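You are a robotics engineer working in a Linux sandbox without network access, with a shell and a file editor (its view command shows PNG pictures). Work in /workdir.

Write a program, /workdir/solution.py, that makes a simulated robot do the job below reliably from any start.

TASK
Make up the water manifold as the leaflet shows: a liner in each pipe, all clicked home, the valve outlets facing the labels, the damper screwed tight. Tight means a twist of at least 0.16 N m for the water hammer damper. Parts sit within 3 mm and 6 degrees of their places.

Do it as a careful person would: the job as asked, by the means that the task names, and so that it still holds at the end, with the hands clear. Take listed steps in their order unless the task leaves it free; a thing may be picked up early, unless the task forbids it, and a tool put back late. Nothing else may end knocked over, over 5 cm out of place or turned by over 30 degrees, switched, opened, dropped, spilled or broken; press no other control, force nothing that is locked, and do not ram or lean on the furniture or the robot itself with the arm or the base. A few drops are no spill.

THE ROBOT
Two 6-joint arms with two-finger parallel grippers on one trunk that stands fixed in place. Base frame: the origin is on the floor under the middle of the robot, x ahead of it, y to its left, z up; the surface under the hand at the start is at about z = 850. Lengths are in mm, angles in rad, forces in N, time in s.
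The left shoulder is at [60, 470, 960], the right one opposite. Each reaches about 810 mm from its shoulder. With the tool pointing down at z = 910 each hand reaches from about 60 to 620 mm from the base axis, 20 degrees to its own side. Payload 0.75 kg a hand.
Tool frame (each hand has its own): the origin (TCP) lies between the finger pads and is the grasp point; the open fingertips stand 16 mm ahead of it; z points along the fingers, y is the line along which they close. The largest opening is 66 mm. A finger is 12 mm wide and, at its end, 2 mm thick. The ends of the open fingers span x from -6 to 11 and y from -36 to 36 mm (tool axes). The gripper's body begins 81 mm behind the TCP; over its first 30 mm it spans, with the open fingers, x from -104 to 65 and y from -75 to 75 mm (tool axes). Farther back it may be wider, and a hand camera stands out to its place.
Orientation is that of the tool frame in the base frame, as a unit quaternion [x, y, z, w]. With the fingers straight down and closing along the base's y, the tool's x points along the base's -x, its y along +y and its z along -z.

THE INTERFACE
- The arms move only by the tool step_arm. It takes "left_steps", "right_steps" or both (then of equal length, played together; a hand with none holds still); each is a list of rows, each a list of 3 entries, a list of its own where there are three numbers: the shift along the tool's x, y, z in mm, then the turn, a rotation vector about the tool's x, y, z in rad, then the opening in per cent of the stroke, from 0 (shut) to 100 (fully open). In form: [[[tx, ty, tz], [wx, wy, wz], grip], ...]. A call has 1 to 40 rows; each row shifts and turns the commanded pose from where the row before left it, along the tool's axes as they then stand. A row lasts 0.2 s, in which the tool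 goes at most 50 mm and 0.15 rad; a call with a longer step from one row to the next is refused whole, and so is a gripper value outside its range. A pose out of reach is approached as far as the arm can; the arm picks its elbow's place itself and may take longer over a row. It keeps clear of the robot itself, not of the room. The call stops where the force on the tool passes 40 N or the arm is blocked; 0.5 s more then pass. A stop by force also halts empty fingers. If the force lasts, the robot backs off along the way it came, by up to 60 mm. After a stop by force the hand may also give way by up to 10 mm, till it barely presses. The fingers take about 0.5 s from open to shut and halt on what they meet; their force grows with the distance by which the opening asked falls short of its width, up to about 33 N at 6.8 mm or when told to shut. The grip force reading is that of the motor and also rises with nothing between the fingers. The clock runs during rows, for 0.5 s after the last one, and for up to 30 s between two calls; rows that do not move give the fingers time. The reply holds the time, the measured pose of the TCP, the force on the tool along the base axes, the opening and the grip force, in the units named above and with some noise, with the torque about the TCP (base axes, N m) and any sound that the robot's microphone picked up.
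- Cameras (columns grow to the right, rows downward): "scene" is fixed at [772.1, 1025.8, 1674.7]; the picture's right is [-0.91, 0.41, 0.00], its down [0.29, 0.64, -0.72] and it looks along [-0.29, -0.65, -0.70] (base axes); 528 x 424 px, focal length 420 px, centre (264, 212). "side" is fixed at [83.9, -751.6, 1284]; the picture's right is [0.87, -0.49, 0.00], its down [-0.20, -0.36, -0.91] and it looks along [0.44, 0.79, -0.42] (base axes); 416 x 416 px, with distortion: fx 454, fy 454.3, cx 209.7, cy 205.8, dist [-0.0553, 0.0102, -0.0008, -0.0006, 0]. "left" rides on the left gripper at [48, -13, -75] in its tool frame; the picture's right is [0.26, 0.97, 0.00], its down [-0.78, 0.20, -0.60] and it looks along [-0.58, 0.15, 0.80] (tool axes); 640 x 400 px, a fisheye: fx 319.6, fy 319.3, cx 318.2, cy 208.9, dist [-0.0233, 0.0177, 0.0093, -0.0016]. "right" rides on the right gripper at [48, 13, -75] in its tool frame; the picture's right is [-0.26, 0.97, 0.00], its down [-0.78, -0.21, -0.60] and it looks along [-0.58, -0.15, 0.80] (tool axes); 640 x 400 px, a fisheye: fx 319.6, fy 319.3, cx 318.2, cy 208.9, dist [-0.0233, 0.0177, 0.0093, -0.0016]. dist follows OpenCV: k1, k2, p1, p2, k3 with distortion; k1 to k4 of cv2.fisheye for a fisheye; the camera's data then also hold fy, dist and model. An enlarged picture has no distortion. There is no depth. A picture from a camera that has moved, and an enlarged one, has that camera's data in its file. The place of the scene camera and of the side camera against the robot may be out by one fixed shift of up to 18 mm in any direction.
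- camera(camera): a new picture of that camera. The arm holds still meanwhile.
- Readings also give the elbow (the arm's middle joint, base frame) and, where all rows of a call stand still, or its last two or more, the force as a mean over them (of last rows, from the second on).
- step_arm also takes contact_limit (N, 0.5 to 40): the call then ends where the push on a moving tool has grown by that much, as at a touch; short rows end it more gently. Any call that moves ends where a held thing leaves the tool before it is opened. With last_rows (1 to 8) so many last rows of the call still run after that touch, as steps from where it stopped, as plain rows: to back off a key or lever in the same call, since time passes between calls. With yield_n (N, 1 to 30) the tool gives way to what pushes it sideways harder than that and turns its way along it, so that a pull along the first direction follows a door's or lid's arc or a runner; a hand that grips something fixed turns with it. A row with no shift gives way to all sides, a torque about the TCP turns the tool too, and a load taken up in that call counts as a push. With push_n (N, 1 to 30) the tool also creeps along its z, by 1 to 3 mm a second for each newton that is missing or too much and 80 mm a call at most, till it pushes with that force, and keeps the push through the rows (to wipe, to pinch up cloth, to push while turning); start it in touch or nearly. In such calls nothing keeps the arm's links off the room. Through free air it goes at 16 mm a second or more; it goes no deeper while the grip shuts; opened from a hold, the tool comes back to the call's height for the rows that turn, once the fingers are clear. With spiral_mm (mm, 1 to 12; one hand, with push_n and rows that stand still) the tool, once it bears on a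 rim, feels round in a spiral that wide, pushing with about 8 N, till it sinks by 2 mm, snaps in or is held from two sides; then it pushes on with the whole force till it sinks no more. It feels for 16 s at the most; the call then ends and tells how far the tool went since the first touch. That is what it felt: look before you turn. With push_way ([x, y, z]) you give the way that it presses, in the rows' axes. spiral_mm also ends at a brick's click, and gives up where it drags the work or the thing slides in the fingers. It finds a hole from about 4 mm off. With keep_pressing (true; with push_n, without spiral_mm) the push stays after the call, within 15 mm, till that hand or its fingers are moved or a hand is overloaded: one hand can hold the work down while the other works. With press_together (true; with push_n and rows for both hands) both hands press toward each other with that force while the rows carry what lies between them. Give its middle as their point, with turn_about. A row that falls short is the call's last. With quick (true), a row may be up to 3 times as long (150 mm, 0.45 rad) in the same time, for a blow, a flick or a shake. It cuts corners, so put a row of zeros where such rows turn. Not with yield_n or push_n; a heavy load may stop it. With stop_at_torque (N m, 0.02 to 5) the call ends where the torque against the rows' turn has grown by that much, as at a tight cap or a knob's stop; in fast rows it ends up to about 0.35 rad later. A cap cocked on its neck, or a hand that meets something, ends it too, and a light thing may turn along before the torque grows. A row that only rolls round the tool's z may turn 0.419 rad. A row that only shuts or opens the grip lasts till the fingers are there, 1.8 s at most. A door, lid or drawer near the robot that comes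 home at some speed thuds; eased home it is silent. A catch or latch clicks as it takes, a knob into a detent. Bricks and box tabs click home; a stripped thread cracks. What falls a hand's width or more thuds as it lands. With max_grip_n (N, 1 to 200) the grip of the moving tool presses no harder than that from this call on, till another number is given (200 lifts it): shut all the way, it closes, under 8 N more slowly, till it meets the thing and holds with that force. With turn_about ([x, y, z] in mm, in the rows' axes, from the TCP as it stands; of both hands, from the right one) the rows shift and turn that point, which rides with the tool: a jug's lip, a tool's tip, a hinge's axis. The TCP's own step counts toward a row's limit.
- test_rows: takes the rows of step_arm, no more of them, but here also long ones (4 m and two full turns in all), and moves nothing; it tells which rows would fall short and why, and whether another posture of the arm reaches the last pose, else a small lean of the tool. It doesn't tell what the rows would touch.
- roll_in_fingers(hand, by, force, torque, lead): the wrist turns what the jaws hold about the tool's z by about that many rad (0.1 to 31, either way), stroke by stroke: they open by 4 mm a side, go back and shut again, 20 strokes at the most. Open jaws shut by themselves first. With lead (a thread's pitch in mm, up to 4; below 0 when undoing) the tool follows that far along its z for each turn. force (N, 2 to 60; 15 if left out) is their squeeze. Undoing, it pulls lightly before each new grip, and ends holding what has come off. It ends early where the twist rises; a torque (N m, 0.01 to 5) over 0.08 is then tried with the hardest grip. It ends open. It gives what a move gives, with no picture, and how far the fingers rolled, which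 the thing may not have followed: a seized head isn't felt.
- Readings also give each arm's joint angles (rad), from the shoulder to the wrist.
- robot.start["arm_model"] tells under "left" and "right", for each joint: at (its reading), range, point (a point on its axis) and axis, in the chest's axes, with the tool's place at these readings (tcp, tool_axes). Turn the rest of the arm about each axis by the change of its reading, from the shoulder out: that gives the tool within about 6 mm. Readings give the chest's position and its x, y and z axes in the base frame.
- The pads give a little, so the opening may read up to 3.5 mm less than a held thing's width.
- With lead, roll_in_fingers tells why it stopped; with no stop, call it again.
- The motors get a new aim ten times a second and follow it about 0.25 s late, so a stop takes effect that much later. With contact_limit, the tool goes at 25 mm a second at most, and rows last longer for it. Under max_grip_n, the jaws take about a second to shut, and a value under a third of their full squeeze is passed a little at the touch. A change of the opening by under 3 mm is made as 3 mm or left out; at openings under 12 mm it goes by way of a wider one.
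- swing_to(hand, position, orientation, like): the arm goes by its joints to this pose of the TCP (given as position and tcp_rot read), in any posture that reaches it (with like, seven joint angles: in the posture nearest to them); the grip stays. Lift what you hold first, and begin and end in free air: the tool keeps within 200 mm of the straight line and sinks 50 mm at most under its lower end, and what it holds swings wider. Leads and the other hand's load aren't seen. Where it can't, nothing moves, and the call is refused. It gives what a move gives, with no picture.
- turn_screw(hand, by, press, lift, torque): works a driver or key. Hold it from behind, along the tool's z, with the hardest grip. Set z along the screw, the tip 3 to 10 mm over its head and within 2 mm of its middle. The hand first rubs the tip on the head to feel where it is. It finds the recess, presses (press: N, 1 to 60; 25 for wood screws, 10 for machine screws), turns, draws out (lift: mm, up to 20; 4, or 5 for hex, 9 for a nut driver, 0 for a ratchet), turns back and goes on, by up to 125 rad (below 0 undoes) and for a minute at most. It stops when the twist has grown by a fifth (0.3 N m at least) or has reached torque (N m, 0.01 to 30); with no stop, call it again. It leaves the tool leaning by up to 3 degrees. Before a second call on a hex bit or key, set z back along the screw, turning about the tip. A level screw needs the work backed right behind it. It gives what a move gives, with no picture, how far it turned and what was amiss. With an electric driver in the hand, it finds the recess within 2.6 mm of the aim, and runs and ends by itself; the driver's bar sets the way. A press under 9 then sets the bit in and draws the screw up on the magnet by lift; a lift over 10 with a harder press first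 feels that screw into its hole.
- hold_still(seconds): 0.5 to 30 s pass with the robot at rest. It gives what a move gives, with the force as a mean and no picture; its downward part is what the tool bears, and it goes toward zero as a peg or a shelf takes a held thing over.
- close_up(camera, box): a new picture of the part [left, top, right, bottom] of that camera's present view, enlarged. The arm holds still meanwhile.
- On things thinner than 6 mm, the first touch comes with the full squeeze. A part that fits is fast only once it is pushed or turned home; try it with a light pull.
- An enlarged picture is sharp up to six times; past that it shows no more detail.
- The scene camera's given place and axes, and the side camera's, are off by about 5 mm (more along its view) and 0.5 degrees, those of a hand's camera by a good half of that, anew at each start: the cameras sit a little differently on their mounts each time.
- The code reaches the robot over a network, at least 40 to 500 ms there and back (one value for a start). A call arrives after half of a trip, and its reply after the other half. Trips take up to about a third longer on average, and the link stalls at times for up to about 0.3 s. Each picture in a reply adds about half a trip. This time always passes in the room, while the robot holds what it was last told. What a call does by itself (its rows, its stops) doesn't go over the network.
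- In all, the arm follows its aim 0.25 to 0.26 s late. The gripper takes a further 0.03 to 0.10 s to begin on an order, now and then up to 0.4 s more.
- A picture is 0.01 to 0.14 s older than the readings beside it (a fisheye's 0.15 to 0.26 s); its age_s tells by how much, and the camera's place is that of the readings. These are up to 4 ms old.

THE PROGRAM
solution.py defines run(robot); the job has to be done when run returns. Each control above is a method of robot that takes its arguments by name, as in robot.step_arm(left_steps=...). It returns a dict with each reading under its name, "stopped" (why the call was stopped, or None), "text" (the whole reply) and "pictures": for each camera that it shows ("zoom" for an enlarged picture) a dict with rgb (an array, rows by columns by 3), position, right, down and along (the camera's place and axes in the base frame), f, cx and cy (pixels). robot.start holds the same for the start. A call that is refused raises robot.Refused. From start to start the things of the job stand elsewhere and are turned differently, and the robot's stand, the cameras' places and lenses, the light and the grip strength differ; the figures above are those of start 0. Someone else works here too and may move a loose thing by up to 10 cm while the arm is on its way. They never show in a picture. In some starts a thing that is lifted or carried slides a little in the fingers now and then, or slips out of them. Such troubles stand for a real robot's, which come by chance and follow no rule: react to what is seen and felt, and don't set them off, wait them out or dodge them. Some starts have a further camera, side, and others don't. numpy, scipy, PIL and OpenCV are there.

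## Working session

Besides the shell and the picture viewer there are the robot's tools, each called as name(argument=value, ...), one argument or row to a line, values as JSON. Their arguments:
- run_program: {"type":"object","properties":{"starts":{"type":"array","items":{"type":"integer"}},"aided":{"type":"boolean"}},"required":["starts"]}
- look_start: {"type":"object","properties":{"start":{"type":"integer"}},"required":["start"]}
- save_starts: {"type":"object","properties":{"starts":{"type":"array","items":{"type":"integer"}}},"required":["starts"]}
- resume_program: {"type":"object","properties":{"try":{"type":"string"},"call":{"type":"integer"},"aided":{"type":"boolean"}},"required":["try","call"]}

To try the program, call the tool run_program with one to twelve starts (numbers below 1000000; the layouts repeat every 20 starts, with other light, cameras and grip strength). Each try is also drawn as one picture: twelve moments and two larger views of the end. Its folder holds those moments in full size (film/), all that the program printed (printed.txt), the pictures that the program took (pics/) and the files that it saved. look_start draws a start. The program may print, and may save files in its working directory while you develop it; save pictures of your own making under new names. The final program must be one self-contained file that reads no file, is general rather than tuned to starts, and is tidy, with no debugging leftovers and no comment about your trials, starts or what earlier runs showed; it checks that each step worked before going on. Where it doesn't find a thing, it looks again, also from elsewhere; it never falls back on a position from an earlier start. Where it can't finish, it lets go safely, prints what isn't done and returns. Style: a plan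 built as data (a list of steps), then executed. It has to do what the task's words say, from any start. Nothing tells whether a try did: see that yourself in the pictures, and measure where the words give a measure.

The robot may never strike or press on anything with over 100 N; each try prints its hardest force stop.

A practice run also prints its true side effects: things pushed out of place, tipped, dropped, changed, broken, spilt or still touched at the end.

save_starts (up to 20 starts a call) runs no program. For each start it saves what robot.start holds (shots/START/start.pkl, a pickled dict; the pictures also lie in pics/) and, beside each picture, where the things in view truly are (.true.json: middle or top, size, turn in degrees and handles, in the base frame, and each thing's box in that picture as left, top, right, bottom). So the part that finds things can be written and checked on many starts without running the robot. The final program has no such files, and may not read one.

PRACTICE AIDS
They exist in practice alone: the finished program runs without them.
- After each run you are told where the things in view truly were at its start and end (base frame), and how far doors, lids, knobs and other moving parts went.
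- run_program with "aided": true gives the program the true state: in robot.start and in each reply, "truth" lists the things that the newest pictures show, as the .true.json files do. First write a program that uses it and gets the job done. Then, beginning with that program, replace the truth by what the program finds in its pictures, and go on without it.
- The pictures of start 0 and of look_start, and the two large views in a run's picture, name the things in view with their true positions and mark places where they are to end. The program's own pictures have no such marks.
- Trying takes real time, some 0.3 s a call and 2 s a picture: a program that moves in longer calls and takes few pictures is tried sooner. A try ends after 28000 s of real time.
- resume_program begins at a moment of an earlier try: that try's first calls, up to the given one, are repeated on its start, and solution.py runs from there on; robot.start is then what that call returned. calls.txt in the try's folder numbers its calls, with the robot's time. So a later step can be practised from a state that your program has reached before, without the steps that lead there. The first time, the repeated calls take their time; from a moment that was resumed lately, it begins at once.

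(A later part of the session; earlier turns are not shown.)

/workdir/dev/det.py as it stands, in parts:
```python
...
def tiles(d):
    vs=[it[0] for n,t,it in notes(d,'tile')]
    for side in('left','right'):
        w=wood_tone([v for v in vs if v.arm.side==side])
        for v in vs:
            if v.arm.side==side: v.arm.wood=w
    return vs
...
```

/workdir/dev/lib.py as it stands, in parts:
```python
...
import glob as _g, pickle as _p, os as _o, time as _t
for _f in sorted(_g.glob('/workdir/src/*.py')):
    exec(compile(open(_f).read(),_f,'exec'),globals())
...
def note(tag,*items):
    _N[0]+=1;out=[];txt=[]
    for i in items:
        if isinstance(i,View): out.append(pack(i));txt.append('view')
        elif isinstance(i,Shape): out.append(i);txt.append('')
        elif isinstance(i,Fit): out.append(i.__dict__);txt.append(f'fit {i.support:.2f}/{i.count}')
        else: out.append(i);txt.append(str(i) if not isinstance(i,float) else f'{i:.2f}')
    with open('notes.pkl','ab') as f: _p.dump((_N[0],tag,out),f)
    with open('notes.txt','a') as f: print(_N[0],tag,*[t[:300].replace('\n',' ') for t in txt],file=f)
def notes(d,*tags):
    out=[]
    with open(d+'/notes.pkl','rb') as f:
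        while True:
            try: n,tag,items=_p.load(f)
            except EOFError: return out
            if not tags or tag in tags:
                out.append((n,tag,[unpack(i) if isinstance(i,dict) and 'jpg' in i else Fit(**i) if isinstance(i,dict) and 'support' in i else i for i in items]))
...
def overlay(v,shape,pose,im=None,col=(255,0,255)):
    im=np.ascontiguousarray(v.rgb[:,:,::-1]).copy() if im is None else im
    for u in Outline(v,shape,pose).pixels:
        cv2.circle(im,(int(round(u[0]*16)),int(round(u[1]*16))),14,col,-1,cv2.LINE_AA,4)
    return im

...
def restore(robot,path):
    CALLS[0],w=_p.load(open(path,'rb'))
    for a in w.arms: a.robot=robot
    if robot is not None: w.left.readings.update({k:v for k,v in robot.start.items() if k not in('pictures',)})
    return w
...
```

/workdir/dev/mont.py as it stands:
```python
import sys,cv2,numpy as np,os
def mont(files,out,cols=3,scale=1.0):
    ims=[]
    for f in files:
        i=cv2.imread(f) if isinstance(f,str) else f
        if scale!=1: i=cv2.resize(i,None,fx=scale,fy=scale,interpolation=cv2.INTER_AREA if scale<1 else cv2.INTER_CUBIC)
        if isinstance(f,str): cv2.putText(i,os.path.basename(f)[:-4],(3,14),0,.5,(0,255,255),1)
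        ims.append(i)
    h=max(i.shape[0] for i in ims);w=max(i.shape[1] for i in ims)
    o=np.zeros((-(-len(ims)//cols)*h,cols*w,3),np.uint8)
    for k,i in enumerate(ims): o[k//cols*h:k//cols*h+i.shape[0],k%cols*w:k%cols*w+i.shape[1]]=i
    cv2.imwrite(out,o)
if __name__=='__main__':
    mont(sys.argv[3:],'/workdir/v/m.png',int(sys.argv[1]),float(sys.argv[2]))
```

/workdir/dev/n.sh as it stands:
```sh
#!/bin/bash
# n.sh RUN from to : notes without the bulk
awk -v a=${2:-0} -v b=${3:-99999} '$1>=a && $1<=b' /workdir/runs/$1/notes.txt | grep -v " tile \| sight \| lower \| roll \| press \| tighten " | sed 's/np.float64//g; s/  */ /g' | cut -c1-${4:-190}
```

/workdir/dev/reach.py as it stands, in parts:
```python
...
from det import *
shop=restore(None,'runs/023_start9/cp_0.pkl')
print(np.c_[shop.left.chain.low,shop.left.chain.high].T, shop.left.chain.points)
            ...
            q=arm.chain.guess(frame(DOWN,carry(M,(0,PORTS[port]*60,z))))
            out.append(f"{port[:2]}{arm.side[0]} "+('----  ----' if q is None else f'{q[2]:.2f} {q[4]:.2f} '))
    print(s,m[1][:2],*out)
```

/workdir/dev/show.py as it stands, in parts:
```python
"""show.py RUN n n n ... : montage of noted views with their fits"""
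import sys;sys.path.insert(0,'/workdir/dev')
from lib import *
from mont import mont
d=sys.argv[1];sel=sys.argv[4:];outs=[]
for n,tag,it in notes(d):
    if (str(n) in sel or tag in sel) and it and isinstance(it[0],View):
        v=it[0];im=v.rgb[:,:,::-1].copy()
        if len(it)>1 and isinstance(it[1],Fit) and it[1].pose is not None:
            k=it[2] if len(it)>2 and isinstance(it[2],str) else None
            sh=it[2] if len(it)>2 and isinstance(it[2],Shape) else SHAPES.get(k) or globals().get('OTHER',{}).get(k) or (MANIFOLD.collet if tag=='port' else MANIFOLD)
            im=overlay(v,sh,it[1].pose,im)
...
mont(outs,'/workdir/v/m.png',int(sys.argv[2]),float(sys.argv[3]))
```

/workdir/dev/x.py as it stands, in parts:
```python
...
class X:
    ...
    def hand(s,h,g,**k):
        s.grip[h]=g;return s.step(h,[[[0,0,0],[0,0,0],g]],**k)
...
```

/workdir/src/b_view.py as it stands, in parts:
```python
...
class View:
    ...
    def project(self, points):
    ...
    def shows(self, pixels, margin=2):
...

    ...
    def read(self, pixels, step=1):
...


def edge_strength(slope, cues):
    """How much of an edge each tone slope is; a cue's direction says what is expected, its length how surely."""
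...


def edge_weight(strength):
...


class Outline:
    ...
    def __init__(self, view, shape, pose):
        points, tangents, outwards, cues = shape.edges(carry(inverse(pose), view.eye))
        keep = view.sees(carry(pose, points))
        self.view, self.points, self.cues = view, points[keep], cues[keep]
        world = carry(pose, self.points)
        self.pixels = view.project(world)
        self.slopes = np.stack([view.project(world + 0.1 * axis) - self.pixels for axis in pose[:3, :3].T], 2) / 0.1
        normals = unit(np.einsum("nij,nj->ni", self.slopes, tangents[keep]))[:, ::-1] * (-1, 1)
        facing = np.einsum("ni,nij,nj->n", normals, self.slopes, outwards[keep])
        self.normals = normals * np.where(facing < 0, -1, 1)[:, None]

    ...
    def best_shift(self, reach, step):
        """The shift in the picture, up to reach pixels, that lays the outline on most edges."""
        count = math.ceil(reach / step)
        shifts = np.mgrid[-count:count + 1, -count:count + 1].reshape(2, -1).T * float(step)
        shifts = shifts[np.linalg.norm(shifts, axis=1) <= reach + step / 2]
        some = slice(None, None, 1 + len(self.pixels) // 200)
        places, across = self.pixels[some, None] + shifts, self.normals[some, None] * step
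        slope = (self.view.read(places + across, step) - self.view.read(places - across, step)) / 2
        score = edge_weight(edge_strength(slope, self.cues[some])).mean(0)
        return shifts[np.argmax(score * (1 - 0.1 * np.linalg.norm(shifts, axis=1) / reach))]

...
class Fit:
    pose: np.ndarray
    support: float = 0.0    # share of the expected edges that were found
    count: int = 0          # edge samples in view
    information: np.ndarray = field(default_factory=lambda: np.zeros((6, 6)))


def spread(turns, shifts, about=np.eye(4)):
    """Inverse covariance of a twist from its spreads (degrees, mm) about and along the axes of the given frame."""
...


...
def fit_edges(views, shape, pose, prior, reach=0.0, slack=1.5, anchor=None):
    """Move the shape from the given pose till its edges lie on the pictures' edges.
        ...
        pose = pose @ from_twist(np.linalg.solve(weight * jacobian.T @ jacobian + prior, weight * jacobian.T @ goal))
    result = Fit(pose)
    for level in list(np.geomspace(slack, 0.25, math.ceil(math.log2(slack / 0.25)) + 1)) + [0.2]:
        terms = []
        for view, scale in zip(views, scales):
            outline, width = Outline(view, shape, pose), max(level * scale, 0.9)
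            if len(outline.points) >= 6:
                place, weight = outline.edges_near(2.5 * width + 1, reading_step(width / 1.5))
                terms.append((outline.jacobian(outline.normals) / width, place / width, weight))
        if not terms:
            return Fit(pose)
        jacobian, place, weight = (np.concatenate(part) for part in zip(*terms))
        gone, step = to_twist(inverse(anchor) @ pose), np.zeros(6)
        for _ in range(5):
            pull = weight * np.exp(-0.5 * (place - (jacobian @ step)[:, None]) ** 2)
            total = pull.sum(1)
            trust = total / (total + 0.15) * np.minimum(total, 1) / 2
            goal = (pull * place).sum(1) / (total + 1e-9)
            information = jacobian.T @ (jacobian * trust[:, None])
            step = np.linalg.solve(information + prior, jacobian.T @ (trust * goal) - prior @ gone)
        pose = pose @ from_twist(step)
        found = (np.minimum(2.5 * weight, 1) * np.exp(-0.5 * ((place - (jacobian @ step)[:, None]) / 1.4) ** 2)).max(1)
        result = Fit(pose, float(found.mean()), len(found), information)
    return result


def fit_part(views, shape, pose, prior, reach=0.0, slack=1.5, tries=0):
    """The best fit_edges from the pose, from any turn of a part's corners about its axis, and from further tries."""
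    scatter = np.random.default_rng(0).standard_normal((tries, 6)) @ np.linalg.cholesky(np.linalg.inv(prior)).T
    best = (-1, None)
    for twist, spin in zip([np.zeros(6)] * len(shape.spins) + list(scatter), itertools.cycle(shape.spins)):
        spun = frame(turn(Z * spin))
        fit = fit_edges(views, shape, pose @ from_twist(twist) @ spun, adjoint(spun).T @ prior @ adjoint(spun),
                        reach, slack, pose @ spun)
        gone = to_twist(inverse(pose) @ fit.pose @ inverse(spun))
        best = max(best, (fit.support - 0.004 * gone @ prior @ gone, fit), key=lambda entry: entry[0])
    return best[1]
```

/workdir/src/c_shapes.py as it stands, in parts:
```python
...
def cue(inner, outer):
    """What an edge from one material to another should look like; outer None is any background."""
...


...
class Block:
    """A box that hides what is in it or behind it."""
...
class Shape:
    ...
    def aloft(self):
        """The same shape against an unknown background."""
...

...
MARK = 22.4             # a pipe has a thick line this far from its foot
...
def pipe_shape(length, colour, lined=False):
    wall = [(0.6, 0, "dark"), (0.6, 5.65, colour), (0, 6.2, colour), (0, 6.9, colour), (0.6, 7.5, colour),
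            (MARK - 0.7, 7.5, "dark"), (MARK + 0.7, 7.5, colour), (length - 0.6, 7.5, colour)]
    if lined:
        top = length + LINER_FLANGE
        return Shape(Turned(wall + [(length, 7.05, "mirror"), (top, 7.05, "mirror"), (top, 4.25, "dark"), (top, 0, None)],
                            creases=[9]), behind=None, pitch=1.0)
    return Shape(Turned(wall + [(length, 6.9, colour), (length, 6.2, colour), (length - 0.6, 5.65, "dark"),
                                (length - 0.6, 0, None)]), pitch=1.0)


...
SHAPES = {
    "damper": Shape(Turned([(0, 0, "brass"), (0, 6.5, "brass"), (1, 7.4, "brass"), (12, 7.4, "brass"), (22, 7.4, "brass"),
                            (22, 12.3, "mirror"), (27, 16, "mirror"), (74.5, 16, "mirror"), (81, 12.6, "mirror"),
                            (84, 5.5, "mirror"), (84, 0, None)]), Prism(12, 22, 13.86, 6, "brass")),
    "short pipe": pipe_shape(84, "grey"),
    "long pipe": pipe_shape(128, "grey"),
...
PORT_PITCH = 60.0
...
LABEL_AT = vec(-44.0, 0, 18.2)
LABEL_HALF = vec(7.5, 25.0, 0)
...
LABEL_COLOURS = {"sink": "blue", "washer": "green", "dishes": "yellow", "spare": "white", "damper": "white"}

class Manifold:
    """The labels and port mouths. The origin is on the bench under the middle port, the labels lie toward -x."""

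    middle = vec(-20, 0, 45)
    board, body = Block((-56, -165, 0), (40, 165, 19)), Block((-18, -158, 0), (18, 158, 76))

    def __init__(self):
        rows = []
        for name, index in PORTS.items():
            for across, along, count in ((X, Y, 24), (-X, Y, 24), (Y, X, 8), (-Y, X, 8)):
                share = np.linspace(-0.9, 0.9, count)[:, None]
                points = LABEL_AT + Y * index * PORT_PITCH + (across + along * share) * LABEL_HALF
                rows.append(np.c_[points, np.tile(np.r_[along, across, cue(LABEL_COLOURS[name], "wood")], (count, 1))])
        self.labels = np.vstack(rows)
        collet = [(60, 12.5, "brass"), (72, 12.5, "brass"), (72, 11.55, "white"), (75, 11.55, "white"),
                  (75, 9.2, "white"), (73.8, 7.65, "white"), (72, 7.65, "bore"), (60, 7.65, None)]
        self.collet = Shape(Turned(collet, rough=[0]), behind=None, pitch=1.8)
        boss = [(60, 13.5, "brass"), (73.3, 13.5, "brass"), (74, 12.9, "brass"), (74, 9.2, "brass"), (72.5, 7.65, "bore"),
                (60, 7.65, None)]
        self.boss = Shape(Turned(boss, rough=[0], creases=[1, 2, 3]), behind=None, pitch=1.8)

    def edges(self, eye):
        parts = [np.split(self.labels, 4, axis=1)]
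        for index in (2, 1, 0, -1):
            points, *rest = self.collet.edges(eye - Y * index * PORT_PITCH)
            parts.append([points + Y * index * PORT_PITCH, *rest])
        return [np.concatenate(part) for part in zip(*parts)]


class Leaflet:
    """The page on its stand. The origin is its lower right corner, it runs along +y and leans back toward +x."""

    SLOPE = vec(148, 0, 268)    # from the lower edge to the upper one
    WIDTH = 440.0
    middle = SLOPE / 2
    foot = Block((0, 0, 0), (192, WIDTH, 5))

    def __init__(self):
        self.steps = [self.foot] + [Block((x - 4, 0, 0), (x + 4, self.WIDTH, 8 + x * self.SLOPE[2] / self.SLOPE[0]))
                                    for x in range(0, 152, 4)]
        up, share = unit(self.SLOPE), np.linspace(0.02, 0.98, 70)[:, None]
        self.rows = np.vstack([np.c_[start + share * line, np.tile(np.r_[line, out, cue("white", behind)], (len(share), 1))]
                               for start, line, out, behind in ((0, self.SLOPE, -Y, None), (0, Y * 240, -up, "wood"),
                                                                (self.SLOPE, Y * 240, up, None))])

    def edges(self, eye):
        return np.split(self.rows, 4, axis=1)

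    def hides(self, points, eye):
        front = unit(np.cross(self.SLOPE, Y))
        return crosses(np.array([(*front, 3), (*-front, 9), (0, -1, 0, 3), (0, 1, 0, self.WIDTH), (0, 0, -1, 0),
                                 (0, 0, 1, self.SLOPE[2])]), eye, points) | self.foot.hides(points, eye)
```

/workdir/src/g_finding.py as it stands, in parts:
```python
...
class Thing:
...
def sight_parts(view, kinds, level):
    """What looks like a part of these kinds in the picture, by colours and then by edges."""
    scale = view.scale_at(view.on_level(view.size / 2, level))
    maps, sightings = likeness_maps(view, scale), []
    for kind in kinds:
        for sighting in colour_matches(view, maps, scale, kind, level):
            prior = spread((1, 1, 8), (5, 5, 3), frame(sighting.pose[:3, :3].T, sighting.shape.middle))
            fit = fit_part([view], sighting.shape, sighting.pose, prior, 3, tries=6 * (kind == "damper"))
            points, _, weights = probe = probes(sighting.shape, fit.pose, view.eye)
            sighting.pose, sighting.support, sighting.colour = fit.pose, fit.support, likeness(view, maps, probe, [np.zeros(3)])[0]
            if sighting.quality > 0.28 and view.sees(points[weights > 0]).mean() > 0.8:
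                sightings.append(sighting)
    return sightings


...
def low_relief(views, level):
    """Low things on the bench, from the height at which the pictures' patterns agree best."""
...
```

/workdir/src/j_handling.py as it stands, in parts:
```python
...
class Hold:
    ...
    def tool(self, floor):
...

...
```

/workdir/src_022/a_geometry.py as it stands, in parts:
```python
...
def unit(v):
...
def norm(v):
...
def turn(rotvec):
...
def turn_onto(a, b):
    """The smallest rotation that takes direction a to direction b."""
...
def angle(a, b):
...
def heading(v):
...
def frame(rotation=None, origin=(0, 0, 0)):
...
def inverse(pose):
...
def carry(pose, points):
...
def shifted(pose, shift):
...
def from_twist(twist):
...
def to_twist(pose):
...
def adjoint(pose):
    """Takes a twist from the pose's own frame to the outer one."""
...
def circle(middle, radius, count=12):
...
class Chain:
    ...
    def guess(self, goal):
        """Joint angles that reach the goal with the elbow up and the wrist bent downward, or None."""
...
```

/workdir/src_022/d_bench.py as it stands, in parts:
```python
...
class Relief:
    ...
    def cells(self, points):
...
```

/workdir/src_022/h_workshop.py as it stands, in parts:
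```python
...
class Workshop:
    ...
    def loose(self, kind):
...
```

View /workdir/v/m.png

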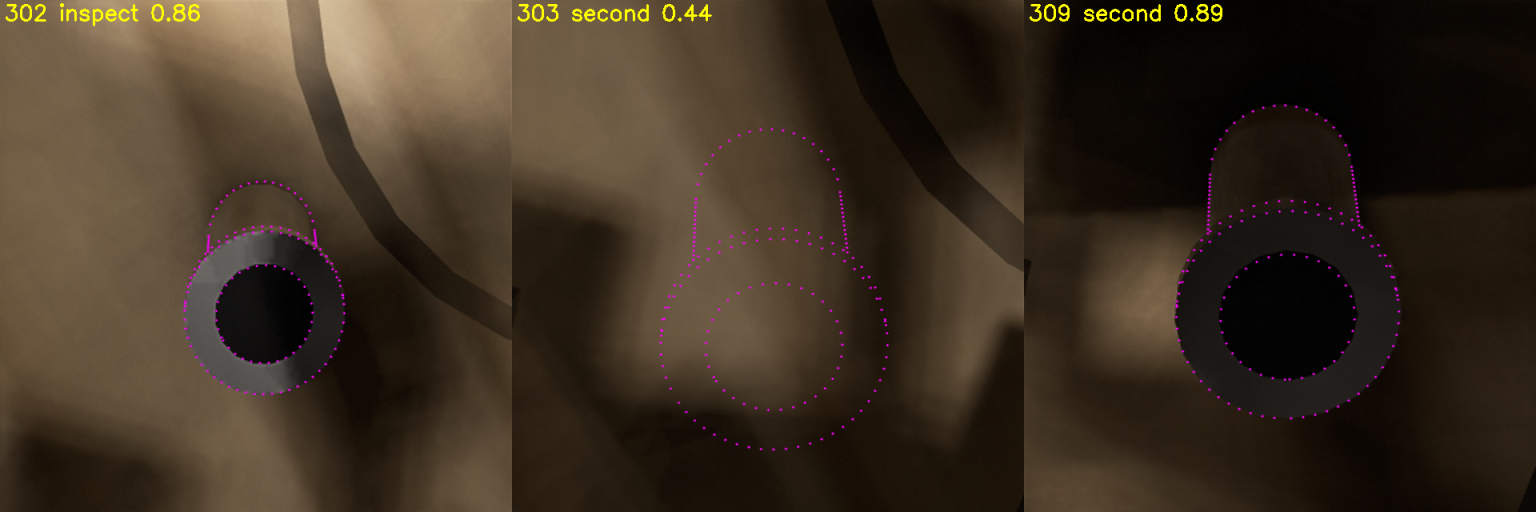

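```bash
cd /workdir; cat > dev/relief2.py <<'E'
import sys;sys.path.insert(0,'/workdir/dev')
from det import *
def ortho(vs,level,x0=180,x1=680,y0=-560,y1=620,s=1.25):
    u,w=np.meshgrid(np.arange(x1,x0,-1/s),np.arange(y1,y0,-1/s),indexing='ij');pts=np.stack([u,w,0*u+level],-1).reshape(-1,3)
    out=np.zeros(u.shape+(3,),np.uint8);best=np.full(u.shape,1e9)
    for v in vs:
        px=v.project(pts);ok=v.shows(px).reshape(u.shape);d=np.where(ok,np.linalg.norm(px-v.size/2,axis=1).reshape(u.shape),1e9)
        im=cv2.remap(v.rgb[:,:,::-1],px.reshape(u.shape+(2,)).astype(np.float32),None,cv2.INTER_LINEAR);m=d<best;out[m]=im[m];best[m]=d[m]
    return out,pts,u.shape
if __name__=='__main__':
    ims=[]
    for d in sys.argv[1:]:
        shop=restore(None,d+'/cp_0.pkl');vs=tiles(d)[:];vs=[v for v in vs][:len([1 for n,t,it in notes(d,'tile') if n<notes(d,'leaflet')[0][0]])]
        im,pts,shape=ortho(vs,shop.level+20);R=low_relief(vs,shop.level);h=(R.heights[R.cells(pts)]-shop.level).reshape(shape)
        c=cv2.applyColorMap(np.clip(h*4,0,255).astype(np.uint8),cv2.COLORMAP_JET);im2=np.where((h>1)[...,None],(im*.35+c*.65).astype(np.uint8),im)
        ims+=[im2]
    cv2.imwrite('/workdir/v/m.png',np.vstack(ims))
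E
python3 dev/relief2.py runs/023_start2 runs/023_start3
```

```text
(no output)
```

View /workdir/v/m.png

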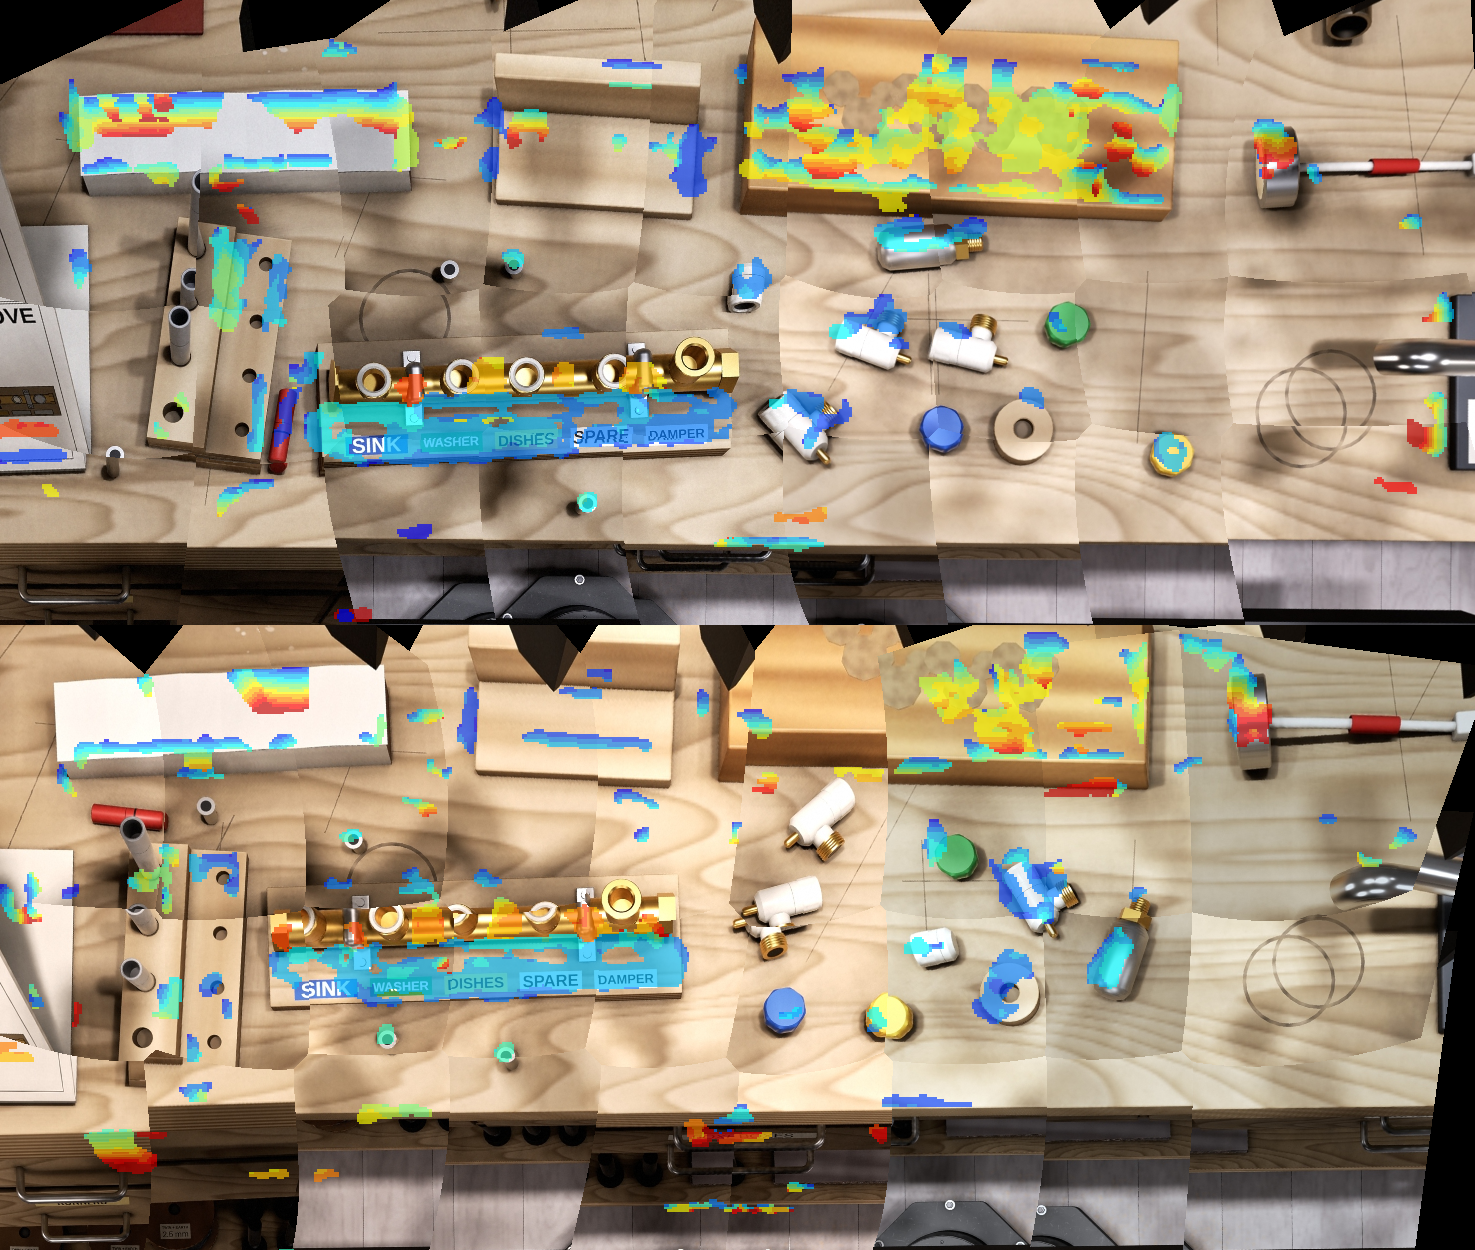

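```bash
cd /workdir; dev/n.sh 023_start0 120 200 200 | head -16; dev/n.sh 023_start9 0 9999 200 | grep -B6 "met the rim" | head -24
```

```text
127 hold long pipe [257.75 -61.27 914.23] left top 285.00 -8.00 113 0.55
128 inspect view fit 0.09/268 long pipe [ 0.05 0.21 0.58 -0.87 2.3 -0.18]
129 TROUBLE long pipe on the washer port the long pipe is not where it was seen
163 confirm long pipe [190.5 468.92 858.91] [(0.34132217011755617)] []
165 confirm long pipe [190.5 468.92 858.91] [(0.34132217011755617)] []
88 second view fit 0.59/306 damper [ 0.65 -0.13 19.31 -0.39 -0.38 -0.15]
89 take damper 30.40 33.40 [-2.6, 5.1, -0.1]
90 seat view fit 0.92/132 damper [ 67.64 166.59 0.78 -0.2 0.35 67.2 ] [-0.44 -0.64 -0.03] [ 0.01 0.03 -1. ]
91 yaw 240.00 0.48
92 seat view fit 0.94/133 damper [-123.67 -129.7 -2.6 -0.64 -0.29 67.17] [1.02 0.33 0.24] [ 0.01 0.03 -1. ]
93 target view fit 0.79/104 [-0.07 -0.07 0. 0.74 -1.34 1.5 ]
101 TROUBLE damper on the damper port the damper met the rim
--
211 second view fit 0.72/367 short pipe [-0.83 -0.09 1.15 0.25 -1.51 -1.23]
212 take short pipe 13.20 32.90 [0.9, 0.0, -1.0]
213 seat view fit 0.94/176 short pipe [103.67 132.78 14.39 -16.03 -0.56 73.33] [-2.12 0.5 -1.76] [ 0.28 0.02 -0.96]
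214 yaw 330.00 0.22
215 seat view fit 0.81/184 short pipe [102.83 131.62 15.72 -18.15 -0.06 71.56] [ 2.54 -3.19 -0.14] [ 0.25 0.05 -0.97]
216 target view fit 0.89/69 [ 0.03 -0.04 0. 0.16 0.11 -0.57]
229 TROUBLE short pipe on the dishes port the short pipe met the rim
```

```bash
cd /workdir; dev/n.sh 023_start0 108 126 200; python3 dev/show.py runs/023_start9 2 0.7 213 215; cp v/m.png v/a.png;  python3 dev/show.py runs/023_start0 3 0.7 $(grep " seat \| inspect \| second " runs/023_start0/notes.txt | awk '$1>108 && $1<127{print $1}'); cp v/m.png v/b.png; python3 dev/mont.py 1 1 v/a.png v/b.png
```

```text
108 seat view fit 0.97/331 long pipe [112.24 114.19 24.09 -46.93 3.17 107.28] [-9.45 4.84 -6.48] [ 0.5 -0.08 -0.86]
109 set down long pipe left 1 [234. -60.] 150.00 1.62
110 seat view fit 0.99/331 long pipe [107.96 109.36 24.49 -56.38 8.01 100.8 ] [-1.25 0.29 -0.34] [ 0.5 -0.08 -0.86]
```

View /workdir/v/m.png

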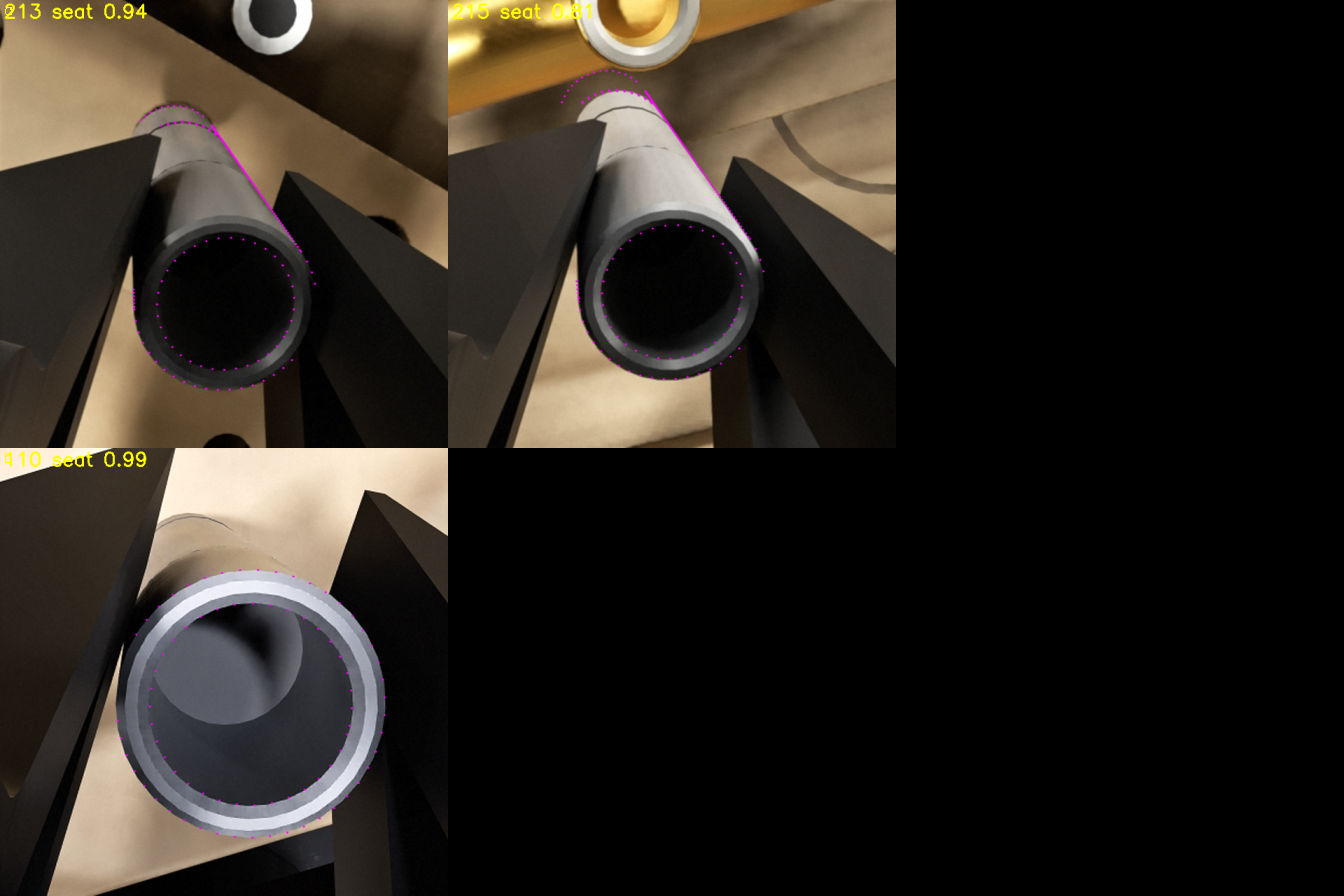

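```bash
cd /workdir; cp -r src src_023; cat > dev/t_rack.py <<'E'
import sys;sys.path.insert(0,'/workdir/dev')
from det import *
shop=restore(None,'runs/023_start9/cp_0.pkl');a=shop.left
for z in (960,975,995,1010,1025):
    out=[]
    for d in range(530,600,10):
        q=a.chain.guess(frame(DOWN,(60+d*.6,470-d*.8,z)));out.append(f'{d}:'+('--' if q is None else f'{q[2]:.2f}'))
    print(z,*out)
class Rack:
    middle=vec(28,0,20)
    def __init__(s,hi,lo,x0,x1,x2,half):
        rows=[]
        def line(a,b,out):
            n=int(norm(b-a)/3);sh=np.linspace(.03,.97,n)[:,None];rows.append(np.c_[a+sh*(b-a),np.tile(np.r_[unit(b-a),out,0,0,0],(n,1))])
        for (xa,xb,z) in((x0,x1,hi),(x1,x2,lo)):
            for sg in(-1,1): line(vec(xa,sg*half,z),vec(xb,sg*half,z),Y*sg)
            line(vec(xb,-half,z),vec(xb,half,z),X)
        line(vec(x0,-half,hi),vec(x0,half,hi),-X)
        for y in(-66,-22,22,66):
            for x,z,r in((0,hi,8.2),(56,lo,5.7)):
                o=circle(np.zeros(3),1,16);rows.append(np.c_[o*r+(x,y,z),np.cross(Z,o),o,np.tile((.5,0,0),(16,1))])
        s.rows=np.vstack(rows)
    def edges(s,eye): return np.split(s.rows,4,axis=1)
data=[]
for d in('023_start2','023_start9','023_start5','023_start3','023_start1'):
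    shop=restore(None,f'runs/{d}/cp_0.pkl');L=shop.loose('long pipe')[0].middle;S=max((t.middle for t in shop.loose('short pipe')),key=lambda m:norm(m-L))
    R=turn(Z*(heading(L-S)-math.pi/2));P=frame(R,np.r_[(L-R@Y*66)[:2],shop.level])
    vs=sorted(tiles('runs/'+d),key=lambda v:norm(v.project(carry(P,Rack.middle))-v.size/2))[:3]
    data+=[(v,P) for v in vs]
p=dict(hi=30,lo=18,x0=-22,x1=28,x2=76,half=88)
def sc(p): 
    r=Rack(**p);return np.mean([fit_edges([v],r,P,spread(1,3),5,2).support for v,P in data])
for it in range(2):
  for k in p:
    res={x:sc({**p,k:x}) for x in np.arange(p[k]-4,p[k]+5,2 if it==0 else 1) if it==0 or abs(x-p[k])<2};p[k]=int(max(res,key=res.get));
  print(p,sc(p))
E
python3 dev/t_rack.py
```

```text
960 530:0.92 540:0.83 550:0.72 560:0.58 570:0.35 580:-- 590:--
975 530:0.87 540:0.77 550:0.65 560:0.48 570:-- 580:-- 590:--
995 530:0.79 540:0.67 550:0.52 560:-- 570:-- 580:-- 590:--
1010 530:0.71 540:0.58 550:0.35 560:-- 570:-- 580:-- 590:--
1025 530:0.62 540:0.44 550:-- 560:-- 570:-- 580:-- 590:--
{'hi': 28, 'lo': 18, 'x0': -18, 'x1': 28, 'x2': 74, 'half': 88} 0.7676539817225787
{'hi': 27, 'lo': 18, 'x0': -18, 'x1': 28, 'x2': 74, 'half': 88} 0.7714443643895774
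```

```bash
cd /workdir; python3 - <<'E'
import re
p='src/b_view.py';s=open(p).read()
s=s.replace('''        normals = unit(np.einsum("nij,nj->ni", self.slopes, tangents[keep]))[:, ::-1] * (-1, 1)
''','''        along = np.einsum("nij,nj->ni", self.slopes, unit(tangents[keep]))
        self.lengths = np.linalg.norm(along, axis=1) / np.linalg.norm(self.slopes, axis=(1, 2)) * math.sqrt(2)
        normals = unit(along)[:, ::-1] * (-1, 1)
''')
s=s.replace('''        score = edge_weight(edge_strength(slope, self.cues[some])).mean(0)
''','''        score = self.lengths[some] @ edge_weight(edge_strength(slope, self.cues[some]))
''')
s=s.replace('''    count: int = 0          # edge samples in view
    information: np.ndarray = field(default_factory=lambda: np.zeros((6, 6)))
''','''    count: float = 0.0      # edge samples in view; foreshortened ones count less
    information: np.ndarray = field(default_factory=lambda: np.zeros((6, 6)))
    doubt: float = 0.0      # for how far it lies from where it was expected


def best_fit(fits):
    """The fit that explains most: edges that were found count for it, missing ones against it."""
    most = max(fit.count for fit in fits) + 1e-9
    return max(fits, key=lambda fit: (fit.support - 0.35) * fit.count / most - fit.doubt)
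''')
s=s.replace('''place / width, weight))''','''place / width, weight, outline.lengths))''')
s=s.replace('''        jacobian, place, weight = (np''','''        jacobian, place, weight, lengths = (np''')
s=s.replace('''trust = total / (total + 0.15) * np.minimum(total, 1) / 2''','''trust = lengths * total / (total + 0.15) * np.minimum(total, 1) / 2''')
s=s.replace('''        result = Fit(pose, float(found.mean()), len(found), information)
''','''        gone = to_twist(inverse(anchor) @ pose)
        result = Fit(pose, float(np.average(found, weights=lengths)), float(lengths.sum()), information, 0.004 * gone @ prior @ gone)
''')
i=s.index('def fit_part')
s=s[:i]+'''def fit_part(view, shape, pose, prior, reach=0.0, slack=1.5, tries=0, doubt=0.0):
    """The best fit_edges from the pose, from any turn of a part's corners about its axis, and from further tries."""
    scatter = np.random.default_rng(0).standard_normal((tries, 6)) @ np.linalg.cholesky(np.linalg.inv(prior)).T
    fits = []
    for twist, spin in zip([np.zeros(6)] * len(shape.spins) + list(scatter), itertools.cycle(shape.spins)):
        spun = frame(turn(Z * spin))
        fits.append(fit_edges([view], shape, pose @ from_twist(twist) @ spun, adjoint(spun).T @ prior @ adjoint(spun),
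                              reach, slack, pose @ spun))
    fit = best_fit(fits)
    fit.doubt += doubt
    return fit
'''
open(p,'w').write(s)

p='src/c_shapes.py';s=open(p).read()
s=s.replace('''    wall = [(0.6, 0, "dark"), (0.6, 5.65, colour), (0, 6.2, colour), (0, 6.9, colour), (0.6, 7.5, colour),
            (MARK - 0.7''','''    """A pipe is open at its top and shut at its foot."""
    wall = [(0, 0, colour), (0, 6.2, colour), (1.3, 7.5, colour),
            (MARK - 0.7''').replace('creases=[9]), behind=None, pitch=1.0)','creases=[7]), behind=None, pitch=1.0)')
s=s.replace('''class Leaflet:''','''def line_rows(start, line, outward, look, count):
    """Samples of a straight edge, as rows of point, tangent, outward direction and cue."""
    return np.c_[start + np.linspace(0.03, 0.97, count)[:, None] * line, np.tile(np.r_[line, outward, look], (count, 1))]


class Rack:
    """The two steps with holes in which the pipes come. The origin is on the bench, amid the pipes' holes."""

    HOLES = np.array([(0, y, 0) for y in (-66, -22, 22, 66)])
    FLOOR = 6.0     # what stands in a hole stands this much higher than the bench
    middle = vec(28, 0, 20)
    steps = Block((-19, -88, 0), (28, 88, 27)), Block((28, -88, 0), (75, 88, 18))

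    def __init__(self):
        rows, ring = [], circle(np.zeros(3), 1, 16)
        for step, holes, radius in zip(self.steps, (self.HOLES, self.HOLES + 56 * X), (8.2, 5.7)):
            size = step.high - step.low
            for start, line, outward in ((step.high, -X * size, Y), (step.high, -Y * size, X), (step.high - Y * size, -X * size, -Y)):
                rows.append(line_rows(start, line, outward, np.zeros(3), int(norm(line) / 3)))
            rows += [np.c_[hole + Z * size + radius * ring, np.cross(Z, ring), ring, np.tile(cue("dark", None), (16, 1))]
                     for hole in holes]
        self.rows = np.vstack(rows)

    def edges(self, eye):
        return np.split(self.rows, 4, axis=1)


class Leaflet:''')
s=s.replace('''        up, share = unit(self.SLOPE), np.linspace(0.02, 0.98, 70)[:, None]
        self.rows = np.vstack([np.c_[start + share * line, np.tile(np.r_[line, out, cue("white", behind)], (len(share), 1))]
                               for start, line, out, behind in ((0, self.SLOPE, -Y, None), (0, Y * 240, -up, "wood"),
                                                                (self.SLOPE, Y * 240, up, None))])
''','''        up = unit(self.SLOPE)
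        self.rows = np.vstack([line_rows(start, line, outward, cue("white", behind), 70) for start, line, outward, behind in
                               ((0, self.SLOPE, -Y, None), (0, Y * 240, -up, "wood"), (self.SLOPE, Y * 240, up, None))])
''')
# move line_rows before Manifold and use it there
i=s.index('def line_rows');j=s.index('class Rack');lr=s[i:j];s=s[:i]+s[j:]
s=s.replace('class Manifold:',lr+'class Manifold:')
s=s.replace('''                share = np.linspace(-0.9, 0.9, count)[:, None]
                points = LABEL_AT + Y * index * PORT_PITCH + (across + along * share) * LABEL_HALF
                rows.append(np.c_[points, np.tile(np.r_[along, across, cue(LABEL_COLOURS[name], "wood")], (count, 1))])
''','''                start = LABEL_AT + Y * index * PORT_PITCH + (across - along) * LABEL_HALF
                rows.append(line_rows(start, 2 * along * LABEL_HALF, across, cue(LABEL_COLOURS[name], "wood"), count))
''')
open(p,'w').write(s)

import glob
for p in glob.glob('src/*.py'):
    s=open(p).read();t=s.replace('fit_part([view],','fit_part(view,')
    if t!=s: open(p,'w').write(t)
E
sed -i "s/{i.support:.2f}\/{i.count}/{i.support:.2f}\/{i.count:.0f}/" dev/lib.py
cat > dev/t_seat.py <<'E'
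import sys;sys.path.insert(0,'/workdir/dev')
from det import *
def seat_fit(view,tool,thing):
    seat=thing.seat;pinch=carry(seat,Z*(carry(inverse(seat),PINCH)[2]))
    axis=unit(seat[:3,2]*(1,0,1));R=turn_onto(seat[:3,2],axis)
    seat=frame(R,pinch*(1,0,1))@frame(None,-pinch)@seat
    about=frame(np.c_[np.cross(Y,axis),Y,axis],pinch*(1,0,1))
    prior=spread((1.5,3.5,5),(2.5,1.2,3),inverse(seat)@about)
    pose=tool@seat
    return best_fit([fit_part(view,thing.shape.aloft(),shifted(pose,-Z*drop),prior,4,tries=2 if drop else 12,doubt=.005*drop) for drop in(0,5,11)])
ims=[]
for d in sorted(glob.glob('runs/023*')):
    for n,t,it in notes(d,'seat'):
        v,old,kind,seat=it[:4];tool=v.hand[0];seat=from_twist(seat/[57.3,57.3,57.3,1,1,1]);th=Thing(kind,tool@seat,seat=seat)
        t0=time.time();f=seat_fit(v,tool,th);dt=time.time()-t0
        df=(inverse(tool)@f.pose)[:3,3]-(inverse(tool)@old.pose)[:3,3];da=angle(f.pose[:3,2],old.pose[:3,2])/DEG
        if norm(df)>1.2 or da>1.5 or f.support<.7:
            print(d[-6:],n,kind,f'{old.support:.2f} -> {f.support:.2f}',df,f'{da:.1f}',(inverse(tool)@f.pose)[:3,2],f'{dt:.1f}s')
            im=overlay(v,SHAPES[kind],f.pose,overlay(v,SHAPES[kind],old.pose),(0,255,0));cv2.putText(im,f'{d[-1]} {n}',(5,25),0,.9,(0,255,255),2);ims.append(im)
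mont(ims[:15],'/workdir/v/m.png',5,.5)
E
python3 dev/t_seat.py
```

```text
start0 108 long pipe 0.97 -> 0.89 [10.64 -8.29  5.23] 6.5 [ 0.42 -0.01 -0.91] 0.5s
start0 110 long pipe 0.99 -> 0.92 [-2.93 -7.14 -1.4 ] 3.5 [ 0.52 -0.02 -0.85] 0.5s
start1 197 damper 0.43 -> 0.37 [-4.73  3.86  3.64] 1.6 [ 0.07  0.02 -1.  ] 0.7s
start1 202 damper 0.52 -> 0.37 [ 1.59 11.5  -6.31] 4.8 [ 0.15 -0.   -0.99] 0.7s
start1 207 damper 0.55 -> 0.39 [-0.94 14.08  1.94] 6.8 [ 0.21 -0.   -0.98] 0.7s
start1 212 damper 0.59 -> 0.36 [ 8.27 17.74  3.83] 7.5 [ 0.14 -0.01 -0.99] 0.7s
start1 217 damper 0.16 -> 0.21 [ 2.76 21.61  4.86] 8.3 [ 0.2   0.01 -0.98] 0.7s
start2 76 damper 0.45 -> 0.65 [-2.98 -0.13  2.3 ] 2.8 [ 1.   -0.01 -0.  ] 0.7s
start2 267 pipe stub 0.84 -> 0.82 [ 0.84 -0.3  -1.86] 2.6 [-0.99  0.01  0.13] 0.4s
start2 269 pipe stub 0.86 -> 0.90 [ 0.78 -0.26 -1.18] 0.5 [-1.  -0.   0.1] 0.4s
start3 201 pipe stub 0.46 -> 0.54 [-6.86 -1.46 -2.61] 6.7 [ 0.99  0.04 -0.14] 0.4s
start3 203 pipe stub 0.65 -> 0.66 [ 0.25 -0.24 -1.62] 1.7 [ 0.98  0.01 -0.18] 0.4s
start3 228 pipe stub 0.60 -> 0.54 [ 0.21 -0.06 -0.12] 0.1 [-0.  0. -1.] 0.5s
start3 230 pipe stub 0.65 -> 0.60 [ 0.09 -0.07  0.31] 0.3 [-0.02  0.01 -1.  ] 0.4s
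start5 111 long pipe 0.77 -> 0.67 [ 1.   -0.41  0.29] 0.5 [ 0.27  0.   -0.96] 0.5s
start5 224 pipe stub 0.79 -> 0.97 [ 1.2  -0.31 -1.98] 1.2 [-0.97 -0.01  0.25] 0.4s
start5 340 liner 0.80 -> 0.77 [-0.68 -0.69  0.48] 2.0 [ 0.16 -0.01 -0.99] 0.3s
start9 180 short pipe 0.95 -> 0.80 [-2.24  2.09 -0.24] 2.0 [ 0.28 -0.02 -0.96] 0.4s
start9 215 short pipe 0.81 -> 0.94 [-2.44  2.93 -0.17] 2.6 [ 0.28  0.01 -0.96] 0.4s
start9 252 pipe stub 0.95 -> 0.91 [-0.11 -0.11 -0.78] 1.6 [1.   0.01 0.02] 0.4s
start9 254 pipe stub 0.95 -> 0.94 [-0.11 -0.19 -1.03] 2.0 [1.   0.02 0.05] 0.4s
start9 267 pipe stub 0.98 -> 0.95 [-0.1   0.12 -0.83] 1.5 [ 1.   -0.01  0.03] 0.4s
start9 269 pipe stub 0.93 -> 0.92 [ 0.14  0.27 -1.47] 2.2 [ 1.   -0.01  0.01] 0.4s
```

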